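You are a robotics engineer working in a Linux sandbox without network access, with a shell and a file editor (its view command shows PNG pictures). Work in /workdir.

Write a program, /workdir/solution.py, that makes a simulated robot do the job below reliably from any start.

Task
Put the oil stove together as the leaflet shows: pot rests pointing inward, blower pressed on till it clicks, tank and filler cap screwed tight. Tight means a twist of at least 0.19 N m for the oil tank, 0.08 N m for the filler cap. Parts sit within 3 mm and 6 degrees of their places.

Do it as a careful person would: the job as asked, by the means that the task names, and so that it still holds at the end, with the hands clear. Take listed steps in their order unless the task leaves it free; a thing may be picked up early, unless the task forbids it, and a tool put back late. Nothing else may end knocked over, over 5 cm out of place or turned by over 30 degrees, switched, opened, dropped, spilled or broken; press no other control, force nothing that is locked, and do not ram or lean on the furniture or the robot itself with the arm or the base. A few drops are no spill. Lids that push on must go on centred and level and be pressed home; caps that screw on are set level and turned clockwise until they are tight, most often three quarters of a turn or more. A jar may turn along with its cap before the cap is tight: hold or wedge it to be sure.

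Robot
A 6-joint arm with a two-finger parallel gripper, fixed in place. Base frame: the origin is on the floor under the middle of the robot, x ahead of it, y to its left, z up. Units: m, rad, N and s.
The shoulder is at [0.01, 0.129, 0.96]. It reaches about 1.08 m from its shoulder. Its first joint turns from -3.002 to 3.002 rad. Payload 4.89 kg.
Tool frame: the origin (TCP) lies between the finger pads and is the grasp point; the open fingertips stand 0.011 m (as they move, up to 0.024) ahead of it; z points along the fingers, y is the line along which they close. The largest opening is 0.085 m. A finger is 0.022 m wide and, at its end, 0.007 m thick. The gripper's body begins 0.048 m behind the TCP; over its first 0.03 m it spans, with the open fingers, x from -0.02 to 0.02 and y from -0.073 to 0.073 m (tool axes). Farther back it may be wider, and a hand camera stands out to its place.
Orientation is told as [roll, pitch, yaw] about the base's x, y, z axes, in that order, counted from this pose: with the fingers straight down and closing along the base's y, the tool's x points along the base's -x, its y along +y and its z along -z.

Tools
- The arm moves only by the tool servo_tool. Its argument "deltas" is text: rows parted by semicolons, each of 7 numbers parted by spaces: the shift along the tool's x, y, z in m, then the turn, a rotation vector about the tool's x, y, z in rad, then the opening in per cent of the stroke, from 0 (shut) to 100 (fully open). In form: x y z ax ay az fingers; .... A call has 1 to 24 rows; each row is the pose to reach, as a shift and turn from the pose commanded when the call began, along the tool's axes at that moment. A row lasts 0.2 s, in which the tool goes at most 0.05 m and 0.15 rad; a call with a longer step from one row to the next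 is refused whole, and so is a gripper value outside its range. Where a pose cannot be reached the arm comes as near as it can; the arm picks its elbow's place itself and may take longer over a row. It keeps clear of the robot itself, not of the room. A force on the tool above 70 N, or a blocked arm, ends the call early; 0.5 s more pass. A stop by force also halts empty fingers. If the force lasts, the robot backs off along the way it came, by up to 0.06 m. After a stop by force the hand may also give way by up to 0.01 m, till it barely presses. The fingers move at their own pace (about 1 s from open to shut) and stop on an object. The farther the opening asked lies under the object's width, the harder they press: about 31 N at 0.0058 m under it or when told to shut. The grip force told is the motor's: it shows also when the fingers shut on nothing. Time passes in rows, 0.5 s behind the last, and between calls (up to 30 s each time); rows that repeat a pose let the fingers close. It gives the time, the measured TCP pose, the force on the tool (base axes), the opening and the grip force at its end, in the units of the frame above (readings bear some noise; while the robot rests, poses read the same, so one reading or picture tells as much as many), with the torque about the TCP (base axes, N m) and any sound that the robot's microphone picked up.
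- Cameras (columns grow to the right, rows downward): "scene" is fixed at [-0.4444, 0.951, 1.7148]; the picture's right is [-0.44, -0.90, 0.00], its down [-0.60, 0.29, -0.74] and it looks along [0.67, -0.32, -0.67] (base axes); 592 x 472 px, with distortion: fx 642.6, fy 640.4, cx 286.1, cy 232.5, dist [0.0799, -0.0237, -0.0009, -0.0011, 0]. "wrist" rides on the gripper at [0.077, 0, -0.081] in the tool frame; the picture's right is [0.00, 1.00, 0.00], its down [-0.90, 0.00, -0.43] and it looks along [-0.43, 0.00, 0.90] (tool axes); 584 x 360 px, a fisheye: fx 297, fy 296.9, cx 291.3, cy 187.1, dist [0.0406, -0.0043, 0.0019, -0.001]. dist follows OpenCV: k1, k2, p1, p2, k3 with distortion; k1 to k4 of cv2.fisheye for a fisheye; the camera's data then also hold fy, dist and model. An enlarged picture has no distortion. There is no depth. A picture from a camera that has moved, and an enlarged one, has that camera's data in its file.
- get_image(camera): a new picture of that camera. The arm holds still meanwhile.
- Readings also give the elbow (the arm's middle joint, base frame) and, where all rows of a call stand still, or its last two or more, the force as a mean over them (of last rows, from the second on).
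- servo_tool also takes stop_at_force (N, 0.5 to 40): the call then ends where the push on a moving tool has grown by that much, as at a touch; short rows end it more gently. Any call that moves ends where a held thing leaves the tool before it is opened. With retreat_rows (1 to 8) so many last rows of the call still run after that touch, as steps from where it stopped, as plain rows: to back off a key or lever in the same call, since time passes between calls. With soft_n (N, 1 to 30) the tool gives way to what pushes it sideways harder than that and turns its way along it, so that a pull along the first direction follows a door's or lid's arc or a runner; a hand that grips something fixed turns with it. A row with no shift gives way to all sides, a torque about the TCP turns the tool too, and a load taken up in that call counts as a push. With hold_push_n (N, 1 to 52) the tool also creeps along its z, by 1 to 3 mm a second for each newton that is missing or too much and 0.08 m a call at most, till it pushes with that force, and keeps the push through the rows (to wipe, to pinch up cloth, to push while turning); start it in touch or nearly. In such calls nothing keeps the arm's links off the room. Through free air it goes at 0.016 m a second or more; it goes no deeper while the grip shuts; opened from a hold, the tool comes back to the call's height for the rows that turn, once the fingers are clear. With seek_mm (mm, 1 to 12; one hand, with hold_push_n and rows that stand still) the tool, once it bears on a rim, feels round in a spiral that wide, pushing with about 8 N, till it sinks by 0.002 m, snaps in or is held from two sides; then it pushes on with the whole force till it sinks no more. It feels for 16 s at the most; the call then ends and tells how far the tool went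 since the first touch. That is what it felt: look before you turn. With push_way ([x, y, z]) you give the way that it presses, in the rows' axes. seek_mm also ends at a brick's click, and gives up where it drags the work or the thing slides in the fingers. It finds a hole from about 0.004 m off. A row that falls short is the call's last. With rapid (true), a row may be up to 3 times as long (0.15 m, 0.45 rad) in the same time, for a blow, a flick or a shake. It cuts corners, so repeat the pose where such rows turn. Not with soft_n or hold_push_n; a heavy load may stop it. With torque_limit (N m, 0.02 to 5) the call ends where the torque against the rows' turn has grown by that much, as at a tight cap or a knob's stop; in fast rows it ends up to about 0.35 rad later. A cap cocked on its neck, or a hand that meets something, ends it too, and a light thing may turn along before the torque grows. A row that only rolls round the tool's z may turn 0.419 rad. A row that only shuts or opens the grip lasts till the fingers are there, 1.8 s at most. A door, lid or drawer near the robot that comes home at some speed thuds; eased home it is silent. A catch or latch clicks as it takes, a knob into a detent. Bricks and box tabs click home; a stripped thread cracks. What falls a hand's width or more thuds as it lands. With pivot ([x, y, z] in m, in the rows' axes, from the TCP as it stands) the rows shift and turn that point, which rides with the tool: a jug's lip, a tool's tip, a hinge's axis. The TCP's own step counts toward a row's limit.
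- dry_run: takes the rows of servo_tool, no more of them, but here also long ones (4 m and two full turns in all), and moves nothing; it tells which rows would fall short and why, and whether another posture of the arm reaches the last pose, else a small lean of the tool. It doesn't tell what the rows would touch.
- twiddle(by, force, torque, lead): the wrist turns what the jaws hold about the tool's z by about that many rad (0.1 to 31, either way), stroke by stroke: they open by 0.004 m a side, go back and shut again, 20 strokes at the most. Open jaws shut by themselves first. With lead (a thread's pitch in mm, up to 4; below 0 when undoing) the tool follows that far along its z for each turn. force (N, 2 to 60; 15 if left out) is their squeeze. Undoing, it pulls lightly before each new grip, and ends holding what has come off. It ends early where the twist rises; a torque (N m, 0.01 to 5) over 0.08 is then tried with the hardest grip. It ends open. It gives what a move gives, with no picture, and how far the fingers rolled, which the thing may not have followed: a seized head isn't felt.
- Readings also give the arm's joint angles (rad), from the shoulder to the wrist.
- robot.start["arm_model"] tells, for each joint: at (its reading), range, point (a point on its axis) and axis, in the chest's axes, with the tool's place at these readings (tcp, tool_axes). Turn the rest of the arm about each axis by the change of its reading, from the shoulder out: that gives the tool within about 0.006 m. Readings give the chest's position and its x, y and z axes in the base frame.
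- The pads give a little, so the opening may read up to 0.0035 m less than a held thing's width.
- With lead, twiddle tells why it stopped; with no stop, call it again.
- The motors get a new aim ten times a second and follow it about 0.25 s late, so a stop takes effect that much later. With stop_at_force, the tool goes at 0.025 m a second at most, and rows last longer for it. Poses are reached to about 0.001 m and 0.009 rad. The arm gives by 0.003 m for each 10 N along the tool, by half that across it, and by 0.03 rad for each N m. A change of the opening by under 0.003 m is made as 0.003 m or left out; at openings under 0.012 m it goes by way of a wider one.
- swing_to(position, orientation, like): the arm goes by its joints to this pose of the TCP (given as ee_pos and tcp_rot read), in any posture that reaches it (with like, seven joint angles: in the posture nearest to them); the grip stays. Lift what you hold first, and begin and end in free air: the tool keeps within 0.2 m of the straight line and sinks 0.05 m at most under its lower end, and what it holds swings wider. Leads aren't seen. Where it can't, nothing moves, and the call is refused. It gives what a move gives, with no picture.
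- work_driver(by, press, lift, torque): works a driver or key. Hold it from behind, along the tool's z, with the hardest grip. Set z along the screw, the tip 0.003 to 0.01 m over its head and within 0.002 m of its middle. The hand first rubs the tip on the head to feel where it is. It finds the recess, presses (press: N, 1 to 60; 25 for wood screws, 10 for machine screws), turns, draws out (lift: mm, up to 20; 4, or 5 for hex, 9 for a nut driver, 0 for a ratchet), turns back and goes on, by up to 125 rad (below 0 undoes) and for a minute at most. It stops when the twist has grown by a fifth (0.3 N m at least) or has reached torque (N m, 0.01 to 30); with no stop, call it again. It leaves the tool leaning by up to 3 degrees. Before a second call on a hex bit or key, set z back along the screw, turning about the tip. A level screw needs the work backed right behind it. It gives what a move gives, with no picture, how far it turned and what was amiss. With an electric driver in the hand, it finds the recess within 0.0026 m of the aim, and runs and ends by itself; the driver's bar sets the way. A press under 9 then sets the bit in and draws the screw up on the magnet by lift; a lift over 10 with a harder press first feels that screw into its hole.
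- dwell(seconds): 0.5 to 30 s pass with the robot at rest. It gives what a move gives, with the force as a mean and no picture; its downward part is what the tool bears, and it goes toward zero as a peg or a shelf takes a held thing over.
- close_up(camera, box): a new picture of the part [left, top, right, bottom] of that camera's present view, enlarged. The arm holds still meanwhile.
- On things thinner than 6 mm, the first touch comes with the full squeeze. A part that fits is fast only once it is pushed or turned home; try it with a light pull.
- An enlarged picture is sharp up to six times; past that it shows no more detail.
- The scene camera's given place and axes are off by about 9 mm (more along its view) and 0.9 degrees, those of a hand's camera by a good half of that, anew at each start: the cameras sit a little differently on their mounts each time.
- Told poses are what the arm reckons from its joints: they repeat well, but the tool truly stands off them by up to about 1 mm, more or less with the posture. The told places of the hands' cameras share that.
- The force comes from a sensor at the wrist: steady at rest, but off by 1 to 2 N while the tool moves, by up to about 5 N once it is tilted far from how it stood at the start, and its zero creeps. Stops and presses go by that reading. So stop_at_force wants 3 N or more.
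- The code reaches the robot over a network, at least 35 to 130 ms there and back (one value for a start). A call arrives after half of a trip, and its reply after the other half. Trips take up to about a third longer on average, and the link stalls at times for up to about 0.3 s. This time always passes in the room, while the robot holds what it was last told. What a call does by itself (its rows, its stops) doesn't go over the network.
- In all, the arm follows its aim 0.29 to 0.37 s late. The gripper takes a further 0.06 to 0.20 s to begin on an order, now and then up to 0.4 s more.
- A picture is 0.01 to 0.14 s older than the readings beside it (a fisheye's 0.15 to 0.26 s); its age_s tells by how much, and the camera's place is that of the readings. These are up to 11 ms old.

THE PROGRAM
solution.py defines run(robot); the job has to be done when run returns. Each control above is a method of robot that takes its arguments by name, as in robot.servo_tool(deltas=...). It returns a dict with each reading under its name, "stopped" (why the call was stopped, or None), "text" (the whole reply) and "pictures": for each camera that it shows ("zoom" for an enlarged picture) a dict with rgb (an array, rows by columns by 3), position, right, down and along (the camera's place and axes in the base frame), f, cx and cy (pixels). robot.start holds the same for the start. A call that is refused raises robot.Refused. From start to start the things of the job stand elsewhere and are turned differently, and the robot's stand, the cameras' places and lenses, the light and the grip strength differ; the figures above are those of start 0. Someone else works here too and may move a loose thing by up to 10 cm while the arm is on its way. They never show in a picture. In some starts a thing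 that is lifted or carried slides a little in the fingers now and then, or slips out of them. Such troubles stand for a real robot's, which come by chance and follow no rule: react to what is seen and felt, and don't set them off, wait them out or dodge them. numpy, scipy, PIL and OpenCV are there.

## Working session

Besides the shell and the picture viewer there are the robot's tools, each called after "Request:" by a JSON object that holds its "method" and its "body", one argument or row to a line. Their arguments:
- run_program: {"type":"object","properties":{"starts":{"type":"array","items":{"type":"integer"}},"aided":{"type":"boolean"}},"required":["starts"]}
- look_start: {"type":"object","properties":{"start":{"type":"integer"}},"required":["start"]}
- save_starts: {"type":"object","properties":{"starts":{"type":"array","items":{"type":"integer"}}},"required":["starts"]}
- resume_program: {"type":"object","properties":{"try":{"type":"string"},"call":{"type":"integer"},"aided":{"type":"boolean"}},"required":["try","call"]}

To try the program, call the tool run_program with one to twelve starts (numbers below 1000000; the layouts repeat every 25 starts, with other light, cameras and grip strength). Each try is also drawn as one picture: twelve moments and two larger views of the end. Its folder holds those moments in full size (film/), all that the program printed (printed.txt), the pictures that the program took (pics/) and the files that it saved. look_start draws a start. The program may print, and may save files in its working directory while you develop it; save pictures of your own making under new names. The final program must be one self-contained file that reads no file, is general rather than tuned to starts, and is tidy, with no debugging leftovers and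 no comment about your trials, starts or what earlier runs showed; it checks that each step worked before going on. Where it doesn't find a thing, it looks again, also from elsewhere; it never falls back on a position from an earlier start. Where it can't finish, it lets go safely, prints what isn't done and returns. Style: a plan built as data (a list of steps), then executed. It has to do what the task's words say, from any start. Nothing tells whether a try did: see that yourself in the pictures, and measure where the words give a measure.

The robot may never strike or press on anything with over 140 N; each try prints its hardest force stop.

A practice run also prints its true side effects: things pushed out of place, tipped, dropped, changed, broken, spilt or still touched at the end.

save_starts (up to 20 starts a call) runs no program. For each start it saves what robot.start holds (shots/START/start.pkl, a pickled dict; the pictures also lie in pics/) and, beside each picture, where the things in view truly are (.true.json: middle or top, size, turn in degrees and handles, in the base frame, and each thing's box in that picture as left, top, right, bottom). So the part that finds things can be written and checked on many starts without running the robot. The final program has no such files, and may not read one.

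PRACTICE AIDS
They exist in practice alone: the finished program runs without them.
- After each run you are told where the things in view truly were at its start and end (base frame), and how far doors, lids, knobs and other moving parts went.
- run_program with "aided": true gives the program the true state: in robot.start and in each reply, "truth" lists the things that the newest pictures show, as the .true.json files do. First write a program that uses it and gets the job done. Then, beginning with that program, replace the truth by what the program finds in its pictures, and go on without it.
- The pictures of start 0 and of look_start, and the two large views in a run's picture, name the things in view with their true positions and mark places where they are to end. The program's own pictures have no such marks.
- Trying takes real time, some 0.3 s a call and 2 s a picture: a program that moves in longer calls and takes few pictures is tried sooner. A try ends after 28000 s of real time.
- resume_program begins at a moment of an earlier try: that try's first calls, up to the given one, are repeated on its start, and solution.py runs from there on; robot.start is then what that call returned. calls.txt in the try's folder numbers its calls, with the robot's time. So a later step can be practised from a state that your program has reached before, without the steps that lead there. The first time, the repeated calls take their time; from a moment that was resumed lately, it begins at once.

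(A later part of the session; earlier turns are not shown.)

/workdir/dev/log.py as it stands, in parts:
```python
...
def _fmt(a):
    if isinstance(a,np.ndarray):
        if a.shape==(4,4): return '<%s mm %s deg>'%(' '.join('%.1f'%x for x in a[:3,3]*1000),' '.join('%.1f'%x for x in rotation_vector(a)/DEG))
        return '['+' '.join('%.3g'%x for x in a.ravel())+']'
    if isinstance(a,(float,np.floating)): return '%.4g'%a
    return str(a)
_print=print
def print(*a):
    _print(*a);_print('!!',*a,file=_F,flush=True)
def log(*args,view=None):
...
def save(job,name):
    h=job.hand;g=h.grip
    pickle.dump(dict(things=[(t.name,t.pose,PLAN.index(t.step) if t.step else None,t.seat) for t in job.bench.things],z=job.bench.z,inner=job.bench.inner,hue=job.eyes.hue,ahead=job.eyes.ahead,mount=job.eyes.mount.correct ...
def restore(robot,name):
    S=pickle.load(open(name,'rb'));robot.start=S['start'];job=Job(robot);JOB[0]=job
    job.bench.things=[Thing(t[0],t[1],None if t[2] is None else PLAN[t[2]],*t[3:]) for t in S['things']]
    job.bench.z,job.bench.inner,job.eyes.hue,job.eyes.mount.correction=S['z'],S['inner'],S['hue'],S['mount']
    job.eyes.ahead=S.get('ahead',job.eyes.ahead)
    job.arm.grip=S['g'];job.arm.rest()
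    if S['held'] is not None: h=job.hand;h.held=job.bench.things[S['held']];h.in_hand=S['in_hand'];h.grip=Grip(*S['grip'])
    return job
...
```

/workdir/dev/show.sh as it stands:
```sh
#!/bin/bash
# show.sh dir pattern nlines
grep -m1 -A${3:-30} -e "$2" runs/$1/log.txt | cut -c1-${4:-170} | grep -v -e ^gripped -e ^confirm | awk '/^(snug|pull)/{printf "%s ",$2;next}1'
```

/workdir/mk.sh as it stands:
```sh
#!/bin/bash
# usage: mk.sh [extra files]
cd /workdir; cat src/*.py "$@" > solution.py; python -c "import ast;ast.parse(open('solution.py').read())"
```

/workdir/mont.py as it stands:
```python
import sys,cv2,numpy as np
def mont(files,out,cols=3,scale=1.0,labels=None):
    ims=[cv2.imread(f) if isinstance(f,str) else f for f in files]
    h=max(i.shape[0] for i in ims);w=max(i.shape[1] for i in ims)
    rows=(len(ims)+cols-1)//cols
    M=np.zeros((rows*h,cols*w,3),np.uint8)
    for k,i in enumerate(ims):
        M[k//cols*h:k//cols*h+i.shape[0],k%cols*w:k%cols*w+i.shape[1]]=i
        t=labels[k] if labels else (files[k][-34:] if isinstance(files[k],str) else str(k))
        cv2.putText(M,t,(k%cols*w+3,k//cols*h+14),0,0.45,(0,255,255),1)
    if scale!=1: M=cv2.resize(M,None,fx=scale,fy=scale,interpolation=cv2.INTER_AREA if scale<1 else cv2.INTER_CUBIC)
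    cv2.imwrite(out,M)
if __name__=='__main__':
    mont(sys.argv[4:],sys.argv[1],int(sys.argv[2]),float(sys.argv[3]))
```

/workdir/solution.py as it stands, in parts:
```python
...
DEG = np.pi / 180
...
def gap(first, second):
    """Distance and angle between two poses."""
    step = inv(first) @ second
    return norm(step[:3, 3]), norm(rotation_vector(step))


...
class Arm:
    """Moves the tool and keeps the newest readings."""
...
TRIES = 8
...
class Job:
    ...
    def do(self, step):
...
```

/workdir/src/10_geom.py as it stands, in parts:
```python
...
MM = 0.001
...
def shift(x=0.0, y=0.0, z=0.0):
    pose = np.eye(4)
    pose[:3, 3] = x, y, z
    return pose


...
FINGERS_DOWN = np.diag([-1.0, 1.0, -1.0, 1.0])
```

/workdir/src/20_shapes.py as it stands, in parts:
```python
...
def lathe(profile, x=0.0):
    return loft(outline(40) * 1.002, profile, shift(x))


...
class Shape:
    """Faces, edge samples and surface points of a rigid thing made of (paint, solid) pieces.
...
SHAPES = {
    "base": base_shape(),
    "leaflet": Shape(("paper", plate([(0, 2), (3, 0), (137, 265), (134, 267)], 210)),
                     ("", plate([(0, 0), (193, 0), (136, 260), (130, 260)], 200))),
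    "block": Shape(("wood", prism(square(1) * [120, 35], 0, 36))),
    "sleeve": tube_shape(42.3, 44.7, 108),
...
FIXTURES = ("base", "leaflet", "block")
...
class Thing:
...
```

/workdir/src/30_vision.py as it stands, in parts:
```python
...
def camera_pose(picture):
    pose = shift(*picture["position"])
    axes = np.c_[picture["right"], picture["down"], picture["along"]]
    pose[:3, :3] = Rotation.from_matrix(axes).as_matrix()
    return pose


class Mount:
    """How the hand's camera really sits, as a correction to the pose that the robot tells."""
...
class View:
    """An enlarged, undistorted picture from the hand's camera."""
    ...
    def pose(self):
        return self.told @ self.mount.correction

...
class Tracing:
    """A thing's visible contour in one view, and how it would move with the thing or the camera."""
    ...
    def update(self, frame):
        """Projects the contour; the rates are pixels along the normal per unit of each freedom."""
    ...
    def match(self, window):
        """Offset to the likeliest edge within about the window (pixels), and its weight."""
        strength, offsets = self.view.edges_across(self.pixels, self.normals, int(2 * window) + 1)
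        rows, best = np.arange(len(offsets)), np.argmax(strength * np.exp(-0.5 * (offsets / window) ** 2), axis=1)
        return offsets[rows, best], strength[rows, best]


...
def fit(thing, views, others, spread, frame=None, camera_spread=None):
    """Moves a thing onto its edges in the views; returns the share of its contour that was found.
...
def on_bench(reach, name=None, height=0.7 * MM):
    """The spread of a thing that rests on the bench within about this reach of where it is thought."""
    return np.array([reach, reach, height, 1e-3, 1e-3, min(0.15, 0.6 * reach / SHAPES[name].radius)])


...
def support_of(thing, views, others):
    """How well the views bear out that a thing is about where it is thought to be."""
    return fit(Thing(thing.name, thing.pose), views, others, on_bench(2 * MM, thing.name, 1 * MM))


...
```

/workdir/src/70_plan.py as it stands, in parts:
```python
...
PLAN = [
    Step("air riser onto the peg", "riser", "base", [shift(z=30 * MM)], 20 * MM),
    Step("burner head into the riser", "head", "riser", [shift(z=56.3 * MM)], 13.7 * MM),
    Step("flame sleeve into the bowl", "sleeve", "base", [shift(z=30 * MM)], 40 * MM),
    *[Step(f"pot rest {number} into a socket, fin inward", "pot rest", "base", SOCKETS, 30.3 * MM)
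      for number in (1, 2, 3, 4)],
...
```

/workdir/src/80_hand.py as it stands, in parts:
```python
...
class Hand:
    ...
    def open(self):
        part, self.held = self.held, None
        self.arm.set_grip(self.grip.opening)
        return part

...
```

View /workdir/v/m.jpg

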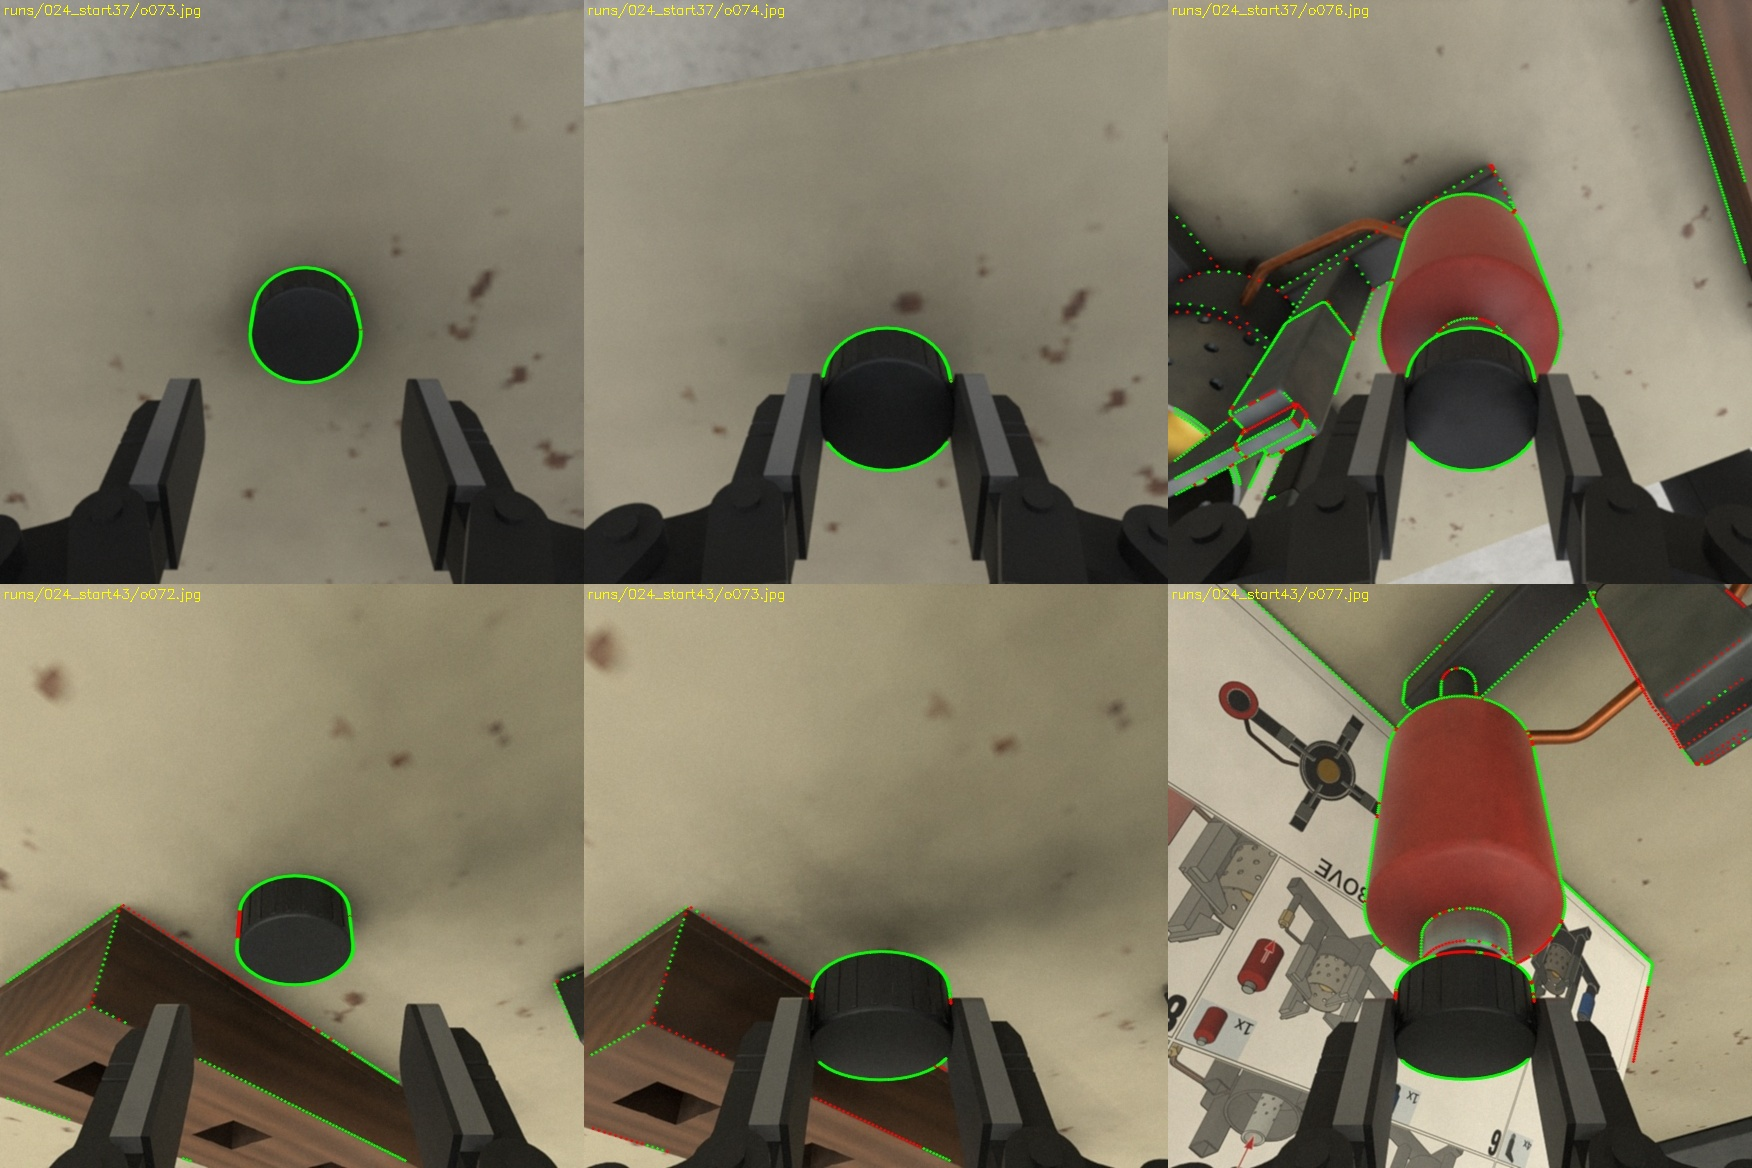

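```bash
cd /workdir && for d in runs/024_*; do echo $d; awk '/^==/{p=$2" "$3} /^(loose|inserted|pushed|seated|put down)/{print p": "$0}' $d/log.txt | cut -c1-130 | grep -e inserted -e pushed -e 'put down' ; done
```

```text
runs/024_start27
air riser: inserted <0.0 -0.6 0.2 mm -0.2 -0.3 -0.3 deg> [0.3 -0.3 0.3]
burner head: inserted <0.0 -0.3 -0.8 mm 0.0 -0.1 0.1 deg> [0.8 -0.5 0.4]
flame sleeve: inserted <1.6 0.7 40.6 mm -0.0 -0.4 0.3 deg> [0.8 -0.4 -2.4]
flame sleeve: pushed <1.7 0.7 40.5 mm -0.0 -0.5 0.3 deg> [-0.54 -1.48 5.62] 
flame sleeve: pushed <-2.0 -0.2 37.5 mm -0.6 -2.0 1.7 deg> [-1.07 -0.12 3.95] the tool went since the first touch: [-0.0062, -0.00
flame sleeve: inserted <0.3 -0.1 0.8 mm 0.1 -0.1 -0.1 deg> [0.6 -0.1 -2.3]
pot rest: inserted <0.5 -0.1 -0.2 mm -0.0 0.1 -0.1 deg> [1 -0.4 0]
pot rest: inserted <0.2 0.3 0.4 mm -0.0 0.0 -0.1 deg> [0.3 -1.1 5.6]
pot rest: inserted <0.1 0.2 0.1 mm 0.0 -0.0 -0.3 deg> [-0.1 -0.6 6.3]
pot rest: inserted <1.2 0.8 0.3 mm 0.4 -0.4 0.2 deg> [1 -0.6 1]
blower pressed: inserted <0.0 0.3 1.4 mm -0.1 -0.3 0.3 deg> [2.2 -0.4 1.3]
oil tank: put down -0.0002398 [-1 -0.5 -1.7]
oil tank: put down 0.0003216 [1.6 -0.1 -3.9]
oil tank: inserted <-0.4 -0.5 4.7 mm -0.2 0.2 -0.1 deg> [0.2 -0.7 -1.1]
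filler cap: inserted <-1.0 0.0 6.3 mm 0.0 -0.2 -0.0 deg> [-0.2 -0.6 1.3]
runs/024_start37
air riser: put down -0.0004664 [0.2 -0.4 -0.4]
air riser: inserted <0.1 -0.1 0.2 mm 0.1 -0.0 -0.2 deg> [0.6 0.1 1.4]
burner head: inserted <-0.6 -0.3 -0.3 mm -0.3 0.3 0.0 deg> [-0.2 0.6 0.2]
flame sleeve: inserted <0.8 0.1 0.3 mm 0.2 -0.0 0.0 deg> [0.1 0.6 -1.4]
pot rest: inserted <0.0 -0.1 3.0 mm -0.1 0.1 -0.2 deg> [0.3 0.2 1.3]
pot rest: inserted <-0.6 0.1 0.2 mm -0.1 0.2 0.2 deg> [0.3 0.6 1.5]
pot rest: inserted <-0.6 -0.1 0.3 mm -0.2 0.2 0.2 deg> [-1.7 1.5 8.3]
pot rest: inserted <0.3 0.4 -0.3 mm 0.1 0.0 -0.2 deg> [-0.9 -0.6 -0.1]
blower pressed: inserted <0.5 0.5 1.4 mm 0.2 -0.3 0.0 deg> [-2.6 2.5 -1.3]
oil tank: inserted <0.4 0.0 4.8 mm -0.1 -0.4 -0.1 deg> [0.2 -0.7 -1.6]
filler cap: inserted <-0.8 0.0 6.6 mm 0.2 -0.0 -0.2 deg> [0.1 0.3 0.7]
runs/024_start43
air riser: inserted <-0.4 0.4 0.0 mm 0.1 0.0 0.2 deg> [0.3 -0.3 0.7]
burner head: inserted <0.3 0.1 -0.3 mm -0.1 -0.2 -0.0 deg> [0.7 -0.4 0.5]
flame sleeve: inserted <0.3 -0.3 0.3 mm -0.1 0.1 -0.3 deg> [0.9 -0.3 -2.6]
pot rest: inserted <-0.0 0.2 6.1 mm 0.1 0.1 0.2 deg> [0.6 -0.2 0.4]
pot rest: pushed <-0.1 0.3 6.0 mm 0.3 0.1 0.2 deg> [-0.14 -0.41 7.38] 
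pot rest: pushed <-3.8 -0.4 5.7 mm 0.2 3.5 1.8 deg> [1.81 -1.43 6.35] the tool went since the first touch: [-0.0017, -0.0009, -0.0
pot rest: inserted <0.3 0.3 0.1 mm 0.2 -0.1 0.1 deg> [0.3 -0.5 1]
pot rest: inserted <-1.0 0.2 27.6 mm 0.3 0.3 -0.3 deg> [0.4 -0.7 -1.9]
pot rest: pushed <-0.8 -0.1 15.0 mm 0.2 0.5 -0.1 deg> [-1.69 -3.08 0.03] 
pot rest: pushed <3.1 -0.7 -0.1 mm -0.7 -3.3 0.2 deg> [-0.27 -2.32 4.7] the tool went since the first touch: [-0.0023, -0.0011, -0
pot rest: inserted <0.4 0.1 2.8 mm 0.2 -0.3 0.1 deg> [0.8 -0.1 0.2]
pot rest: inserted <0.1 -0.6 0.3 mm -0.1 -0.1 0.2 deg> [-1.7 -1.4 7.2]
blower pressed: inserted <-0.1 -0.3 1.6 mm 0.1 -0.3 -0.0 deg> [-0.9 -1 -0.6]
oil tank: inserted <0.2 -0.0 5.0 mm -0.1 -0.1 -0.2 deg> [0.5 -0.7 -1.9]
filler cap: inserted <-1.0 -0.1 5.2 mm 0.0 0.2 -0.3 deg> [0.9 -3 1.2]
runs/024_start44
air riser: inserted <-0.4 0.3 0.1 mm 0.1 0.2 -0.0 deg> [0.5 0.1 0.9]
burner head: inserted <0.1 -0.3 -0.5 mm -0.4 0.0 0.0 deg> [0.4 -0.2 1]
flame sleeve: inserted <-0.0 -0.1 0.8 mm -0.2 0.1 0.1 deg> [0.7 0.1 -1.4]
pot rest: inserted <0.9 0.3 -0.2 mm 0.1 -0.3 0.3 deg> [0.5 0.2 5.1]
pot rest: inserted <0.1 -0.1 0.7 mm 0.1 -0.1 -0.1 deg> [-0.9 -1.8 8.6]
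pot rest: inserted <-0.0 -0.2 0.3 mm -0.0 -0.1 0.1 deg> [-1.3 -0.9 7.4]
pot rest: inserted <-0.0 0.2 0.4 mm -0.1 0.1 -0.0 deg> [-0.2 -0.4 5.7]
blower pressed: inserted <0.1 0.1 1.3 mm 0.1 0.0 0.2 deg> [-0.9 -0.2 0.6]
oil tank: put down 9.543e-05 [-2.7 0.1 -3.4]
oil tank: inserted <0.2 0.2 4.1 mm 0.1 0.0 -0.1 deg> [-0.3 -1.5 -1.3]
filler cap: inserted <-0.9 0.4 5.6 mm 0.3 0.4 -0.1 deg> [1.2 -3.3 1.1]
```

```bash
cd /workdir && for d in runs/024_*; do awk '/^==/{p=$2"_"$3} /^(loose)/{print p, $2, $3,$4,$5}' $d/log.txt; done | sort | awk '{if($1!=p){printf "\n%s:",$1;p=$1}; printf " %s",$5}'; echo; for d in runs/024_*; do grep calibrated $d/log.txt | cut -c1-200; done; cat runs/024_start37/pics/796_zoom.json
```

```text
air_riser: 0.2 -0.1 -0.1 0.2 -0.4 -0.4
blower_pressed: 1.9 -0.4 -1.3 -0.7 -0.2 -0.2
burner_head: 0.0 -0.4 -0.6 -0.5 -0.2 -0.1
filler_cap: 1.5 2.4 1.1 0.6 1.0 1.4
flame_sleeve: 1.5 0.5 0.4 0.3
oil_tank: 0.6 0.5 -0.1 0.5 -0.1 0.5 0.0 -0.4 -0.4 0.6
pot_rest: -0.3 0.0 -0.9 -0.3 -0.2 -0.3 0.5 -0.2 0.1 -0.1 -0.3 -0.3 0.3 0.1 0.2 0.0 -0.2
calibrated [0.765 0.723 0.85 0.754 0.754 0.791] <512.2 554.4 741.3 mm -0.0 0.1 52.5 deg> <4.5 6.5 5.9 mm 0.2 0.0 -0.1 deg>
calibrated [0.685 0.773 0.719 0.71 0.738 0.71] <719.6 -326.6 741.8 mm -0.1 0.0 -132.8 deg> <-2.7 0.2 -6.6 mm 0.0 -0.4 0.0 deg>
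calibrated [0.774 0.785 0.782 0.764 0.738 0.782] <658.1 487.3 741.4 mm 0.0 -0.0 46.0 deg> <-2.7 -8.8 0.9 mm -0.3 0.4 0.0 deg>
calibrated [0.833 0.815 0.815 0.773 0.791 0.781] <627.7 452.0 741.8 mm -0.0 -0.0 45.2 deg> <0.4 -1.8 -0.1 mm 0.0 -0.0 -0.4 deg>
{"position": [0.5322, 0.1766, 1.1812], "right": [-0.3464, 0.9381, -0.0019], "down": [0.8479, 0.314, 0.4271], "along": [0.4013, 0.1464, -0.9042], "f": 364.1, "cx": 290.3, "cy": 398.0, "age_s": 0.195}
```

```bash
cd /workdir && dev/show.sh 024_start43 '== pot rest 1' 36 230; dev/show.sh 024_start27 '== flame' 18 230
```

```text
== pot rest 1 into a socket, fin inward : 228.6
move True <673.4 260.6 739.1 mm 0.0 -0.1 -90.2 deg> <0.0 0.0 93.6 mm 180.0 -0.0 0.0 deg> <716.8 547.4 796.2 mm -0.0 0.1 -134.1 deg>
loose 0.7783 <-0.2 0.2 0.0 mm 0.0 0.0 0.2 deg> #22
held [0.906 0.905 0.899 0.89] <0.5 -0.3 -0.0 mm 0.3 0.2 -0.2 deg> #23
held [0.937 0.923 0.922 0.926] <0.3 0.3 0.2 mm 0.1 0.0 -0.3 deg> #24
carrier 0.7236 99 <-0.1 -0.1 -0.2 mm 0.0 -0.0 0.0 deg> #25
held [0.909 0.918 0.919 0.915] <-0.1 0.3 0.1 mm 0.0 0.1 -0.1 deg> #26
carrier 0.6392 86 <0.1 0.2 -0.2 mm 0.0 -0.0 -0.0 deg> #27
inserted <-0.0 0.2 6.1 mm 0.1 0.1 0.2 deg> [0.6 -0.2 0.4]
pushed <-0.1 0.3 6.0 mm 0.3 0.1 0.2 deg> [-0.14 -0.41 7.38] 
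pushed <-3.8 -0.4 5.7 mm 0.2 3.5 1.8 deg> [1.81 -1.43 6.35] the tool went since the first touch: [-0.0017, -0.0009, -0.0004]
held [0.762 0.845 0.819 0.804] <-0.0 -0.2 5.0 mm 0.3 2.4 0.0 deg> #28
carrier 0.5926 89 <0.1 0.0 0.2 mm 0.0 -0.0 0.0 deg> #29
held [0.82 0.823 0.82 0.817] <0.1 -0.1 0.4 mm -0.3 0.1 0.4 deg> #30
carrier 0.6041 83 <-0.1 -0.1 -0.3 mm 0.0 0.0 -0.0 deg> #31
inserted <0.3 0.3 0.1 mm 0.2 -0.1 0.1 deg> [0.3 -0.5 1]
carrier 0.7373 164 <-0.1 -0.0 0.3 mm 0.0 -0.0 0.0 deg> #32
seated pot rest [0.799 0.767] <-0.3 -0.3 -0.5 mm -0.2 0.1 0.1 deg> #33
== pot rest 2 into a socket, fin inward : 304.6
move True <800.9 217.8 738.8 mm 0.0 -0.0 69.6 deg> <0.0 0.0 93.6 mm 0.0 180.0 0.0 deg> <599.9 426.7 795.9 mm 0.1 -0.0 46.0 deg>
loose 0.8546 <0.5 0.0 0.3 mm 0.0 0.0 0.2 deg> #34
held [0.776 0.841 0.836 0.839] <0.8 -0.2 -0.1 mm 0.3 -1.3 -0.0 deg> #35
held [0.685 0.765 0.761 0.761] <0.3 0.1 -0.4 mm 0.2 2.1 0.0 deg> #36
carrier 0.8082 341 <-0.0 0.2 0.3 mm -0.0 -0.0 -0.0 deg> #37
held [0.69 0.701 0.771 0.777] <-0.0 -0.3 -0.2 mm -0.0 0.1 -0.0 deg> #38
carrier 0.8399 347 <0.2 -0.2 0.1 mm -0.0 -0.0 0.0 deg> #39
inserted <-1.0 0.2 27.6 mm 0.3 0.3 -0.3 deg> [0.4 -0.7 -1.9]
pushed <-0.8 -0.1 15.0 mm 0.2 0.5 -0.1 deg> [-1.69 -3.08 0.03] 
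pushed <3.1 -0.7 -0.1 mm -0.7 -3.3 0.2 deg> [-0.27 -2.32 4.7] the tool went since the first touch: [-0.0023, -0.0011, -0.0007] | stopped in row 2: it sank and bears again, or is held from two sides; the commanded pose is now the m
carrier 0.8556 317 <-0.1 0.2 0.1 mm -0.0 -0.0 -0.0 deg> #40
seated pot rest [0.817 0.817] <0.1 0.7 -0.2 mm 0.1 -0.1 -0.0 deg> #41
== pot rest 3 into a socket, fin inward : 349.7
move True <765.5 379.2 738.8 mm -0.0 -0.1 32.5 deg> <0.0 0.0 93.6 mm 0.0 180.0 0.0 deg> <597.7 545.6 796.6 mm 0.1 0.0 -44.0 deg>
== flame sleeve into the bowl : 184.8
move True <432.1 807.1 739.2 mm -0.1 0.1 64.3 deg> <0.0 43.5 112.8 mm 0.0 180.0 0.0 deg> <512.3 554.3 771.4 mm -0.0 0.0 37.5 deg>
loose 0.7676 <0.2 -0.2 0.5 mm 0.0 -0.1 -1.4 deg> #14
held [0.915 0.916 0.917 0.915] <0.3 0.7 0.1 mm -0.6 -0.5 0.1 deg> #15
held [0.943 0.934 0.934 0.935] <0.0 -0.1 -0.3 mm -0.0 -0.0 0.0 deg> #16
carrier 0.783 233 <0.1 -0.2 -0.2 mm 0.0 -0.0 -0.0 deg> #17
inserted <1.6 0.7 40.6 mm -0.0 -0.4 0.3 deg> [0.8 -0.4 -2.4]
pushed <1.7 0.7 40.5 mm -0.0 -0.5 0.3 deg> [-0.54 -1.48 5.62] 
pushed <-2.0 -0.2 37.5 mm -0.6 -2.0 1.7 deg> [-1.07 -0.12 3.95] the tool went since the first touch: [-0.0062, -0.0045, -0.0036]
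held [0.414 0.949 0.95 0.952] <0.8 0.0 -0.7 mm 0.3 -3.8 0.0 deg> #18
carrier 0.7787 259 <-0.1 0.0 0.1 mm -0.0 -0.0 -0.0 deg> #19
held [0.928 0.924 0.925 0.925] <-0.2 0.3 -0.0 mm -0.0 0.0 -0.1 deg> #20
carrier 0.762 243 <0.1 0.0 -0.2 mm 0.0 0.0 0.0 deg> #21
inserted <0.3 -0.1 0.8 mm 0.1 -0.1 -0.1 deg> [0.6 -0.1 -2.3]
carrier 0.7329 308 <0.2 0.1 0.3 mm -0.0 -0.0 0.0 deg> #22
seated sleeve [0.891 0.887] <0.3 -0.6 0.1 mm -0.0 -0.1 -0.0 deg> #23
== pot rest 1 into a socket, fin inward : 256.0
```

```bash
cd /workdir && awk 'NR>=88 && NR<=112' runs/024_start27/calls.txt | cut -c1-260; ls runs/024_start27 | grep -v jpg
```

```text
88 184.9 s close_up
89 189.1 s servo_tool
90 190.2 s dwell
91 190.4 s close_up
92 191.8 s servo_tool
93 194.4 s servo_tool
94 196.0 s servo_tool
95 197.9 s servo_tool
96 199.0 s dwell
97 199.2 s close_up
98 205.1 s servo_tool
99 206.5 s servo_tool
100 207.6 s dwell
101 207.8 s close_up
102 209.4 s servo_tool
103 210.6 s servo_tool
104 211.7 s servo_tool
105 213.4 s servo_tool
106 215.3 s servo_tool
107 232.3 s servo_tool
108 233.5 s servo_tool
109 235.5 s servo_tool
110 236.6 s dwell
111 236.8 s close_up
112 238.8 s servo_tool
calls.txt
film
film.png
log.txt
pics
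printed.txt
solution.py
state0.pkl
state1.pkl
state2.pkl
state3.pkl
state4.pkl
state5.pkl
state6.pkl
state7.pkl
state8.pkl
state9.pkl
```

```bash
cd /workdir && cat > dev/rv.py <<'E'
# offline helper: views and states of a run
exec(open('/workdir/load.py').read())
import json,re
from PIL import Image
def state(d,i):
    S=pickle.load(open(f'{d}/state{i}.pkl','rb'));m=Mount();m.correction=S['mount']
    return S,m,[Thing(t[0],t[1],None if t[2] is None else PLAN[t[2]],*t[3:]) for t in S['things']]
def cam_in_tool(S):
    st=S['start'];p=shift(*st['ee_pos']);p[:3,:3]=Rotation.from_euler('xyz',st['tcp_rot']).as_matrix()
    return inv(p@FINGERS_DOWN)@camera_pose(st['pictures']['wrist'])
def views_of(d,S,m,opening=0.05):
    C=cam_in_tool(S);out={}
    for f in sorted(glob.glob(d+'/pics/*_zoom.json')):
        j=json.load(open(f));j['rgb']=np.array(Image.open(f[:-4]+'png').convert('RGB'))
        out[int(f.split('/')[-1][:3])]=View(j,m,camera_pose(j)@inv(C),opening)
    return out
def times(d): return {int(l.split()[0]):float(l.split()[1]) for l in open(d+'/calls.txt') if l[0].isdigit()}
def steps(d): return [float(l.split(':')[-1]) if ':' in l else float(l.split()[-1]) for l in open(d+'/log.txt') if l.startswith('==')]
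E
cat > t3.py <<'E'
exec(open('dev/rv.py').read())
def cap(r,h=15,b=1,bb=0): return Shape(("grey", lathe([(0, 12), (12.5, 12), (12.5, 0), (r-bb, 0)]+([(r,bb)] if bb else [])+[(r, h-b), (r-b, h), (0, h)])))
data=[]
for d in sorted(glob.glob('runs/024_*')):
    S,m,T=state(d,9);V=views_of(d,S,m);t=times(d);t0=steps(d)[9]
    k=min(k for k in V if t.get(k,0)>t0+.3)
    c=[x for x in T if x.name=='cap'][0]
    data.append((V[k],c.pose,[x for x in T if x is not c],S['z']))
for r,h,b in (16.9,15,1),(17,15,1),(17.1,15,1),(17.2,15,1),(17.3,15,1),(17.1,15,1.5),(17.2,15,1.5),(17.2,15,2),(17,15.5,1),(17,15,.5):
    SHAPES['cap']=cap(r,h,b);o=[]
    for v,p,ot,z in data:
        c=Thing('cap',p)
        for _ in range(3): s=fit(c,[v],ot,on_bench(3*MM,'cap',3*MM))
        tr=Tracing(c,v,ot,500);tr.update(np.eye(4));off,st=tr.match(2.)
        o.append('%5.1f (%.2f %.3f)'%((c.pose[2,3]-z)*1000,s,np.sqrt(np.median(off[st>.2]**2))))
    print(r,h,b,*o)
E
python t3.py
```

```text
numpy/_core/fromnumeric.py:3860: RuntimeWarning: Mean of empty slice.
  return _methods._mean(a, axis=axis, dtype=dtype,
numpy/_core/_methods.py:144: RuntimeWarning: invalid value encountered in scalar divide
  ret = ret.dtype.type(ret / rcount)
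Traceback (most recent call last):
  File "/workdir/t3.py", line 14, in <module>
    tr=Tracing(c,v,ot,500);tr.update(np.eye(4));off,st=tr.match(2.)
                                                       ~~~~~~~~^^^^
  File "/workdir/src/30_vision.py", line 115, in match
    strength, offsets = self.view.edges_across(self.pixels, self.normals, int(2 * window) + 1)
                        ~~~~~~~~~~~~~~~~~~~~~~^^^^^^^^^^^^^^^^^^^^^^^^^^^^^^^^^^^^^^^^^^^^^^^^
  File "/workdir/src/30_vision.py", line 71, in edges_across
    strips = [cv2.remap(self.light, (lines + side * tangents).astype(np.float32), None, cv2.INTER_LINEAR,
              ~~~~~~~~~^^^^^^^^^^^^^^^^^^^^^^^^^^^^^^^^^^^^^^^^^^^^^^^^^^^^^^^^^^^^^^^^^^^^^^^^^^^^^^^^^^
cv2.error: OpenCV(4.12.0) /io/opencv/modules/imgproc/src/imgwarp.cpp:1703: error: (-215:Assertion failed) !_map1.empty() in function 'remap'
```

```bash
cd /workdir && ls runs/024_start43/pics | grep zoom.json | tr '\n' ' ' | sed 's/_zoom.json//g'; echo; grep close_up runs/024_start43/calls.txt | awk '{printf "%s ",$1}'; echo; ls runs/024_start43/pics | grep -v zoom | head; grep -c . runs/024_start43/calls.txt
```

```text
004 007 011 014 018 021 025 028 032 036 040 044 049 053 057 062 069 074 078 087 091 098 102 112 115 122 127 135 138 145 150 153 165 168 177 180 187 190 193 204 208 214 219 222 230 234 240 243 251 254 261 266 269 285 290 296 301 305 373 376 382 387 390 461 464 467 470 473 
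3 6 9 12 15 18 21 24 27 30 33 36 40 43 46 50 56 60 63 71 74 80 84 92 95 101 105 112 115 121 125 128 138 141 149 152 158 161 164 174 177 183 187 190 198 201 207 210 217 220 226 231 234 249 253 259 264 267 331 334 340 344 347 415 418 421 424 427 
000_scene.json
000_scene.png
000_wrist.json
000_wrist.png
430
```

```bash
cd /workdir && python - <<'E'
s=open('dev/rv.py').read()
s=s.replace("""    for f in sorted(glob.glob(d+'/pics/*_zoom.json')):""","""    calls=[int(l.split()[0]) for l in open(d+'/calls.txt') if 'close_up' in l]
    for k,f in zip(calls,sorted(glob.glob(d+'/pics/*_zoom.json'),key=lambda f:int(f.split('/')[-1].split('_')[0]))):""").replace("out[int(f.split('/')[-1][:3])]","out[k]")
open('dev/rv.py','w').write(s)
E
python t3.py
```

```text
numpy/_core/fromnumeric.py:3860: RuntimeWarning: Mean of empty slice.
  return _methods._mean(a, axis=axis, dtype=dtype,
numpy/_core/_methods.py:144: RuntimeWarning: invalid value encountered in scalar divide
  ret = ret.dtype.type(ret / rcount)
Traceback (most recent call last):
  File "/workdir/t3.py", line 14, in <module>
    tr=Tracing(c,v,ot,500);tr.update(np.eye(4));off,st=tr.match(2.)
                                                       ~~~~~~~~^^^^
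  File "/workdir/src/30_vision.py", line 115, in match
    strength, offsets = self.view.edges_across(self.pixels, self.normals, int(2 * window) + 1)
                        ~~~~~~~~~~~~~~~~~~~~~~^^^^^^^^^^^^^^^^^^^^^^^^^^^^^^^^^^^^^^^^^^^^^^^^
  File "/workdir/src/30_vision.py", line 71, in edges_across
    strips = [cv2.remap(self.light, (lines + side * tangents).astype(np.float32), None, cv2.INTER_LINEAR,
              ~~~~~~~~~^^^^^^^^^^^^^^^^^^^^^^^^^^^^^^^^^^^^^^^^^^^^^^^^^^^^^^^^^^^^^^^^^^^^^^^^^^^^^^^^^^
cv2.error: OpenCV(4.12.0) /io/opencv/modules/imgproc/src/imgwarp.cpp:1703: error: (-215:Assertion failed) !_map1.empty() in function 'remap'
```

```bash
cd /workdir && sed -i 's/t0+.3/t0+1.5/' t3.py && python t3.py 2>&1 | tail -12
```

```text
    tr=Tracing(c,v,ot,500);tr.update(np.eye(4));off,st=tr.match(2.)
                                                       ~~~~~~~~^^^^
  File "/workdir/src/30_vision.py", line 115, in match
    strength, offsets = self.view.edges_across(self.pixels, self.normals, int(2 * window) + 1)
                        ~~~~~~~~~~~~~~~~~~~~~~^^^^^^^^^^^^^^^^^^^^^^^^^^^^^^^^^^^^^^^^^^^^^^^^
  File "/workdir/src/30_vision.py", line 71, in edges_across
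    strips = [cv2.remap(self.light, (lines + side * tangents).astype(np.float32), None, cv2.INTER_LINEAR,
              ~~~~~~~~~^^^^^^^^^^^^^^^^^^^^^^^^^^^^^^^^^^^^^^^^^^^^^^^^^^^^^^^^^^^^^^^^^^^^^^^^^^^^^^^^^^
                        borderMode=cv2.BORDER_REPLICATE) for side in (-2, 0, 2)]
                        ^^^^^^^^^^^^^^^^^^^^^^^^^^^^^^^^
cv2.error: OpenCV(4.12.0) /io/opencv/modules/imgproc/src/imgwarp.cpp:1703: error: (-215:Assertion failed) !_map1.empty() in function 'remap'
```

```bash
cd /workdir && python - <<'E'
s=open('t3.py').read()
s=s.replace("""    data.append((V[k],c.pose,[x for x in T if x is not c],S['z']))""","""    ot=[x for x in T if x is not c]
    for k in [k for k in V if t[k]>t0][:8]:
        if norm(V[k].pose[:3,3]-c.centre)<.2 and V[k].tool[2,3]>.77 and support_of(c,[V[k]],ot)>.8: data.append((V[k],c.pose,ot,S['z']));print(d,k);break""")
open('t3.py','w').write(s)
E
python t3.py 2>&1 | tail -16; grep -A8 '== filler' runs/024_start44/log.txt | cut -c1-200
```

```text
runs/024_start27 442
runs/024_start37 351
runs/024_start43 334
runs/024_start44 383
16.9 15 1 179.7 (0.85 0.470)   2.0 (0.99 0.303)   1.1 (0.96 0.137)   1.6 (0.99 0.140)
17 15 1 179.1 (0.86 0.456)   1.3 (0.99 0.297)   0.7 (1.00 0.132)   1.0 (1.00 0.151)
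17.1 15 1 178.5 (0.85 0.448)   0.6 (0.99 0.296)   0.3 (1.00 0.125)   0.4 (1.00 0.150)
17.2 15 1 177.9 (0.85 0.446)  -0.2 (0.99 0.297)  -0.2 (1.00 0.117)  -0.2 (1.00 0.155)
17.3 15 1 177.3 (0.86 0.453)  -0.9 (0.99 0.289)  -0.6 (1.00 0.113)  -0.8 (0.99 0.155)
17.1 15 1.5 179.5 (0.85 0.412)   1.7 (0.99 0.270)   1.4 (1.00 0.181)   1.6 (0.99 0.151)
17.2 15 1.5 178.9 (0.85 0.432)   0.9 (0.99 0.264)   0.9 (1.00 0.171)   1.0 (0.99 0.150)
17.2 15 2 179.8 (0.85 0.393)   2.0 (1.00 0.231)   1.9 (1.00 0.226)   2.2 (0.99 0.175)
17 15.5 1 178.0 (0.82 0.500)   0.1 (0.95 0.285)  -0.5 (0.84 0.164)  -0.3 (0.86 0.143)
17 15 0.5 178.0 (0.82 0.520)   0.1 (0.95 0.288)  -0.4 (0.83 0.104)  -0.3 (0.86 0.143)
== filler cap screwed onto the tank : 743.8
move True <733.6 287.2 740.3 mm -0.0 -0.0 9.5 deg> <-3.5 0.0 31.6 mm 0.0 170.0 0.0 deg> <743.7 569.3 917.8 mm -0.2 0.0 105.1 deg>
confirm cap [0.995]
loose 0.9949 <-0.8 -0.4 1.0 mm 0.0 -0.0 -0.7 deg> #74
gripped 0.0335 0.0338
held [0.985 0.987 0.979 0.979] <0.4 -0.2 0.2 mm 0.1 0.1 -0.0 deg> #75
held [0.954 0.937 0.939 0.931] <-0.0 -0.2 -0.2 mm 0.1 0.0 -0.0 deg> #76
carrier 0.947 326 <0.1 -0.1 -0.1 mm 0.0 -0.0 0.1 deg> #77
inserted <-0.9 0.4 5.6 mm 0.3 0.4 -0.1 deg> [1.2 -3.3 1.1]
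```

```bash
cd /workdir && grep -h -e ^pull -e '^==' -e '^wring' runs/024_start27/log.txt | tail -32 | cut -c1-90;  grep -A22 '== filler' runs/024_start44/log.txt | tail -13| cut -c1-200; grep -B3 -A3 'held up' runs/024_start37/log.txt | cut -c1-200
```

```text
pull -8.95 0.0002
== oil tank screwed onto the valve : 581.4
wring 5.498 <613.1 685.6 837.7 mm 0.1 0.4 -112.6 deg> [-0.1 0.1 1.1] [-0.03 -0.04 0.06] 
pull -0.81 0
pull -4.5 0.0001
pull -7.34 0.0001
wring 5.498 <613.1 685.6 836.9 mm 0.4 0.5 -112.8 deg> [-2.7 1 3.6] [0.04 -0.01 0.05] 
wring 5.498 <612.9 685.4 835.6 mm 0.1 0.2 -112.6 deg> [0.4 0 1.3] [0.01 -0.04 0.03] 
wring 5.498 <613.7 684.6 834.8 mm -0.9 0.3 73.5 deg> [0.7 0.2 2.1] [0 -0.01 -0.34] stopped
== filler cap screwed onto the tank : 805.0
wring 2.88 <612.8 685.8 922.3 mm -0.3 -0.4 -37.6 deg> [-0.5 1.9 3.5] [0.08 0.01 0.03] 
pull 0.16 0
pull -2.67 0
pull -5.59 0
wring 2.88 <613.2 685.7 921.8 mm 0.6 -1.1 -37.6 deg> [1.5 1.8 4] [0.05 -0.02 0.05] 
wring 2.88 <612.7 685.8 920.4 mm 0.7 -0.6 -37.7 deg> [0.6 5.3 2.8] [-0.01 0.03 0.07] 
wring 2.88 <613.2 684.4 921.8 mm 0.3 -0.3 96.3 deg> [-0.9 -0.5 2.5] [0 0.04 -0.1] stopped 
== inspect : 925.3
== air riser onto the peg : 946.5
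== burner head into the riser : 946.5
== flame sleeve into the bowl : 946.5
== pot rest 1 into a socket, fin inward : 946.5
== pot rest 2 into a socket, fin inward : 946.5
== pot rest 3 into a socket, fin inward : 946.5
== pot rest 4 into a socket, fin inward : 946.5
== blower pressed onto the spigot : 946.5
== oil tank screwed onto the valve : 946.5
== filler cap screwed onto the tank : 946.5
wring 5.498 <614.7 685.9 919.6 mm 0.7 0.4 -161.0 deg> [0.2 -0.2 2.1] [0.07 -0.02 -0.13] st
pull -1.96 0
pull -5.13 0
== inspect : 1014.4
pull 0.92 0
pull -1.07 0
pull -2.81 0.0001
pull -4.45 0.0001
pull -6.11 0.0001
again <0.3 0.1 -0.1 mm -0.2 0.2 0.3 deg>
gripped 0.0339 0.0338
wring 2.356 <742.5 569.5 921.6 mm 0.9 0.6 -29.9 deg> [-2.3 1.2 3.6] [0.11 0.08 0.04] 
again <0.1 0.6 -0.6 mm -0.3 -0.2 0.1 deg>
gripped 0.0335 0.0338
wring 2.356 <742.8 569.5 921.8 mm 0.7 0.1 -29.9 deg> [0.7 1.6 2.7] [0.13 0.05 0.07] 
again <-0.2 -0.1 -0.1 mm 0.0 -0.1 0.2 deg>
gripped 0.0339 0.0338
seated blower [0.8 0.801] <0.8 0.1 -0.1 mm 0.1 0.2 0.0 deg> #63
== oil tank screwed onto the valve : 519.2
move True <802.1 -161.6 767.3 mm -87.5 55.4 87.4 deg> <-0.7 0.0 57.3 mm 0.0 150.0 0.0 deg> <607.9 -447.6 835.0 mm 0.0 -0.0 92.3 deg>
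!! oil tank screwed onto the valve: the arm was held up on its way (None)
missing [] #64
move True <802.1 -161.6 767.3 mm -87.5 55.4 87.4 deg> <-0.7 0.0 57.3 mm 0.0 150.0 0.0 deg> <607.9 -447.6 835.0 mm 0.0 -0.0 92.3 deg>
confirm tank [0.879 0.733]
```

```bash
cd /workdir && cat >> dev/log.py <<'E'
_T=open('trace.txt','w');_follow=Arm.follow
def _traced(self,poses,**o):
    r=_follow(self,poses,**o);e=poses[-1]
    _print(self.text.split('clock')[1].split('\n')[0],sys._getframe(2).f_code.co_name,sys._getframe(3).f_code.co_name,len(poses),{k:v for k,v in o.items() if k!='push_way'} or '',_fmt(self.pose),'err',_fmt((self.pose[:3,3]-e[:3,3])*1000),'%.1fdeg'%(gap(self.pose,e)[1]/DEG),_fmt(self.force),_fmt(self.torque),self.opening,' | '.join(l for l in self.text.split('\n') if not l.startswith(('clock','ee_pos','tcp_rot','ft_force','wrist_torque','opening','grasp_force','joint','elbow','chest','mean force')))[:260],file=_T,flush=True)
    return r
Arm.follow=_traced
E
cat > dev/e6.py <<'E'

def run(robot):
    global TRIES;TRIES=1
    job=restore(robot,'/workdir/runs/024_start27/state2.pkl')
    print(job.do(PLAN[2]))
E
./mk.sh dev/log.py dev/e6.py; grep -n '51[5-9]\.[0-9] s\|52[0-9]\.[0-9] s' runs/024_start37/calls.txt; cp solution.py /tmp/a.py
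```

```text
262:262 516.8 s servo_tool
263:263 518.1 s servo_tool
264:264 519.2 s dwell
265:265 519.3 s close_up
266:266 525.1 s servo_tool
267:267 526.1 s servo_tool
268:268 527.0 s servo_tool
269:269 528.0 s servo_tool
270:270 529.3 s servo_tool
```

Request:
{"method": "resume_program", "body": {
  "try": "024_start27",
  "call": 88
}}

```text
start 27: the program ran to its end; ended at 186 s after 1 calls; force stops 0; side effects: none; picture: runs/025_start27/film.png
truly, at the start (base frame, m): stove base middle [0.513, 0.554, 0.791], turned 53.0 degrees; air riser middle [0.177, 0.609, 0.775], turned -15.0 degrees; brass burner head middle [0.385, 0.688, 0.753], turned 32.0 degrees; flame sleeve middle [0.433, 0.807, 0.794], turned 171.0 degrees; pot rest middle [0.77, 0.527, 0.795], turned -74.0 degrees; pot rest middle [0.547, 0.258, 0.795], turned -82.0 degrees; pot rest middle [0.634, 0.378, 0.795], turned 39.0 degrees; pot rest middle [0.883, 0.43, 0.795], turned -49.0 degrees; battery blower middle [0.255, 0.692, 0.767], turned -62.0 degrees; oil tank middle [0.27, 0.916, 0.768], turned 74.0 degrees; filler cap middle [0.56, 0.343, 0.747], turned -20.0 degrees; pot rest block middle [0.747, 0.309, 0.758], turned 45.0 degrees
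truly, at the end (base frame, m): stove base middle [0.513, 0.554, 0.791], turned 53.0 degrees; air riser middle [0.513, 0.554, 0.807], turned -41.0 degrees; brass burner head middle [0.513, 0.553, 0.842], turned 7.0 degrees; flame sleeve middle [0.433, 0.807, 0.794], turned 171.0 degrees; pot rest middle [0.77, 0.527, 0.795], turned -74.0 degrees; pot rest middle [0.547, 0.258, 0.795], turned -82.0 degrees; pot rest middle [0.634, 0.378, 0.795], turned 39.0 degrees; pot rest middle [0.883, 0.43, 0.795], turned -49.0 degrees; battery blower middle [0.255, 0.692, 0.767], turned -62.0 degrees; oil tank middle [0.27, 0.916, 0.768], turned 74.0 degrees; filler cap middle [0.56, 0.343, 0.747], turned -20.0 degrees; leaflet middle [0.752, 0.801, 0.873], turned -42.0 degrees; pot rest block middle [0.747, 0.309, 0.758], turned 45.0 degrees
True
```

```bash
cd /workdir && python - <<'E'
s=open('dev/log.py').read()
s=s.replace("    h=job.hand;g=h.grip\n","    h=job.hand;g=h.grip\n    if name in _saved: return\n    _saved.add(name)\n").replace("_n=[0];","_saved=set();_n=[0];")
open('dev/log.py','w').write(s)
E
cat > dev/e6.py <<'E'

def run(robot):
    global TRIES;TRIES=1
    job=restore(robot,'/workdir/runs/024_start27/state2.pkl')
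    job.bench.things=[t for t in job.bench.things if t.name in FIXTURES+('riser','head')]+[Thing('sleeve',shift(.4321,.8071,.7392))]
    job.unchecked=set()
    print(job.do(PLAN[2]))
E
./mk.sh dev/log.py dev/e6.py
```

```text
(no output)
```

Request:
{"method": "resume_program", "body": {
  "try": "024_start27",
  "call": 88
}}

```text
start 27: the program ran to its end; ended at 227 s after 26 calls; force stops 0; side effects: none; picture: runs/026_start27/film.png
truly, at the start (base frame, m): stove base middle [0.513, 0.554, 0.791], turned 53.0 degrees; air riser middle [0.177, 0.609, 0.775], turned -15.0 degrees; brass burner head middle [0.385, 0.688, 0.753], turned 32.0 degrees; flame sleeve middle [0.433, 0.807, 0.794], turned 171.0 degrees; pot rest middle [0.77, 0.527, 0.795], turned -74.0 degrees; pot rest middle [0.547, 0.258, 0.795], turned -82.0 degrees; pot rest middle [0.634, 0.378, 0.795], turned 39.0 degrees; pot rest middle [0.883, 0.43, 0.795], turned -49.0 degrees; battery blower middle [0.255, 0.692, 0.767], turned -62.0 degrees; oil tank middle [0.27, 0.916, 0.768], turned 74.0 degrees; filler cap middle [0.56, 0.343, 0.747], turned -20.0 degrees; pot rest block middle [0.747, 0.309, 0.758], turned 45.0 degrees
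truly, at the end (base frame, m): stove base middle [0.513, 0.554, 0.791], turned 52.0 degrees; air riser middle [0.513, 0.554, 0.807], turned -41.0 degrees; brass burner head middle [0.513, 0.553, 0.842], turned 7.0 degrees; flame sleeve middle [0.514, 0.554, 0.826], turned 146.0 degrees; pot rest middle [0.77, 0.527, 0.795], turned -74.0 degrees; pot rest middle [0.547, 0.258, 0.795], turned -82.0 degrees; pot rest middle [0.634, 0.378, 0.795], turned 39.0 degrees; pot rest middle [0.883, 0.43, 0.795], turned -49.0 degrees; battery blower middle [0.255, 0.692, 0.767], turned -62.0 degrees; oil tank middle [0.27, 0.916, 0.768], turned 74.0 degrees; filler cap middle [0.56, 0.343, 0.747], turned -20.0 degrees; leaflet middle [0.752, 0.801, 0.873], turned -42.0 degrees; pot rest block middle [0.747, 0.309, 0.758], turned 45.0 degrees
True
```

```bash
cd /workdir && cut -c1-220 runs/026*/trace.txt; cut -c1-150 runs/026*/log.txt
```

```text
: 189.5 travel grasp 11  <394.7 829.4 892.3 mm 89.8 -155.8 0.4 deg> err [0.272 0.55 0.278] 0.3deg [0.6 -0.5 0.6] [0.08 0.07 0.01] 0.0244 
: 192.2 glide take 2  <394.2 827.4 891.8 mm 91.9 -154.7 -0.6 deg> err [0.386 -0.387 -0.918] 0.4deg [0.4 -0.2 0.4] [0 0.06 0.02] 0.0244 
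: 194.6 creep take 8 {'stop_at_force': 6} <394.3 828.1 853.2 mm -91.8 154.5 0.0 deg> err [0.479 0.307 0.482] 0.3deg [0.6 -0.5 0.7] [0.06 0.08 0.03] 0.0244 
: 196.1 shut take 1  <394.2 828.0 853.1 mm -91.8 154.5 0.0 deg> err [-0.1 -0.1 -0.1] 0.0deg [0.74 -0.43 0.76] [-0.1 0.16 0.03] 0.0037 
: 197.8 creep lift 5 {'stop_at_force': 14} <393.7 828.2 877.4 mm -91.9 154.7 0.2 deg> err [-0.5 0.2 -0.7] 0.3deg [0.5 -0.7 -4.3] [0.16 0.24 -0.03] 0.0037 
: 206.5 travel line_up 27  <487.2 589.8 932.9 mm -57.9 170.3 -1.2 deg> err [0.716 0.654 1.68] 0.2deg [0.2 -0.3 -3.8] [0.17 0.13 0.01] 0.0037 
: 209.5 glide line_up 2  <486.8 589.1 931.3 mm -57.9 170.3 -1.2 deg> err [-0.0859 -0.0297 0.135] 0.1deg [0.3 0.1 -3.5] [0.14 0.15 0] 0.0037 
: 212.5 glide home_in 2  <487.9 588.6 926.7 mm -57.9 170.3 -1.2 deg> err [0.866 -0.543 -0.475] 0.1deg [0.4 0 -3.6] [0.15 0.17 0.01] 0.0037 
: 213.7 glide home_in 2  <486.6 589.3 927.2 mm -57.8 170.0 -0.2 deg> err [-0.434 0.157 0.0251] 0.6deg [0.6 -0.6 -4.2] [0.21 0.21 0.01] 0.0037 
: 214.9 glide home_in 2  <486.7 589.5 927.4 mm 58.0 -170.3 1.7 deg> err [-0.334 0.357 0.225] 0.5deg [0.5 0.2 -4.1] [0.11 0.18 -0.01] 0.0037 
: 222.9 creep insert 32 {'stop_at_force': 6} <487.6 589.0 885.2 mm -57.8 169.9 -1.2 deg> err [0.566 -0.143 4.53] 0.4deg [0.6 -0.2 -2.7] [0.18 0.24 0] 0.0037 stopped in row 8: the force on the tool changed by as much as w
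: 224.2 open release 1  <487.6 589.0 885.2 mm -57.8 169.9 -1.2 deg> err [0 0 0] 0.0deg [0.52 -0.23 -0.28] [0.03 0.1 0.01] 0.0248 
: 225.8 glide release 4  <486.8 589.0 925.2 mm -57.8 169.9 -1.2 deg> err [-0.251 -0.385 0.00562] 0.0deg [0.7 0 -0.3] [0 0.1 -0.01] 0.0248 
== flame sleeve into the bowl : 186.1
move True <432.1 807.1 739.2 mm 0.0 0.0 60.0 deg> <0.0 43.5 112.8 mm 0.0 180.0 0.0 deg> <512.1 554.5 771.6 mm -0.1 0.1 37.5 deg>
confirm sleeve [0.765]
loose 0.7647 <-0.0 0.0 0.7 mm -0.0 -0.0 1.6 deg> #1
gripped 0.0037 0.0024
held [0.94 0.944 0.945 0.941] <0.5 0.6 0.5 mm -0.6 0.1 0.1 deg> #2
held [0.948 0.948 0.954 0.954] <0.3 0.1 0.1 mm -0.1 -0.0 0.0 deg> #3
carrier 0.8115 240 <0.0 -0.2 -0.2 mm 0.0 -0.0 -0.0 deg> #4
held [0.93 0.929 0.926 0.928] <0.2 0.0 -0.3 mm 0.0 -0.0 -0.0 deg> #5
carrier 0.7924 234 <-0.1 -0.0 -0.2 mm 0.0 -0.0 0.0 deg> #6
inserted <1.0 -0.9 0.7 mm -0.2 -0.3 -0.0 deg> [0.6 -0.2 -2.7]
carrier 0.8004 309 <0.1 0.1 0.3 mm -0.0 -0.0 0.0 deg> #7
seated sleeve [0.924 0.928] <0.6 -0.6 0.1 mm 0.0 -0.1 0.2 deg> #8
!! True
```

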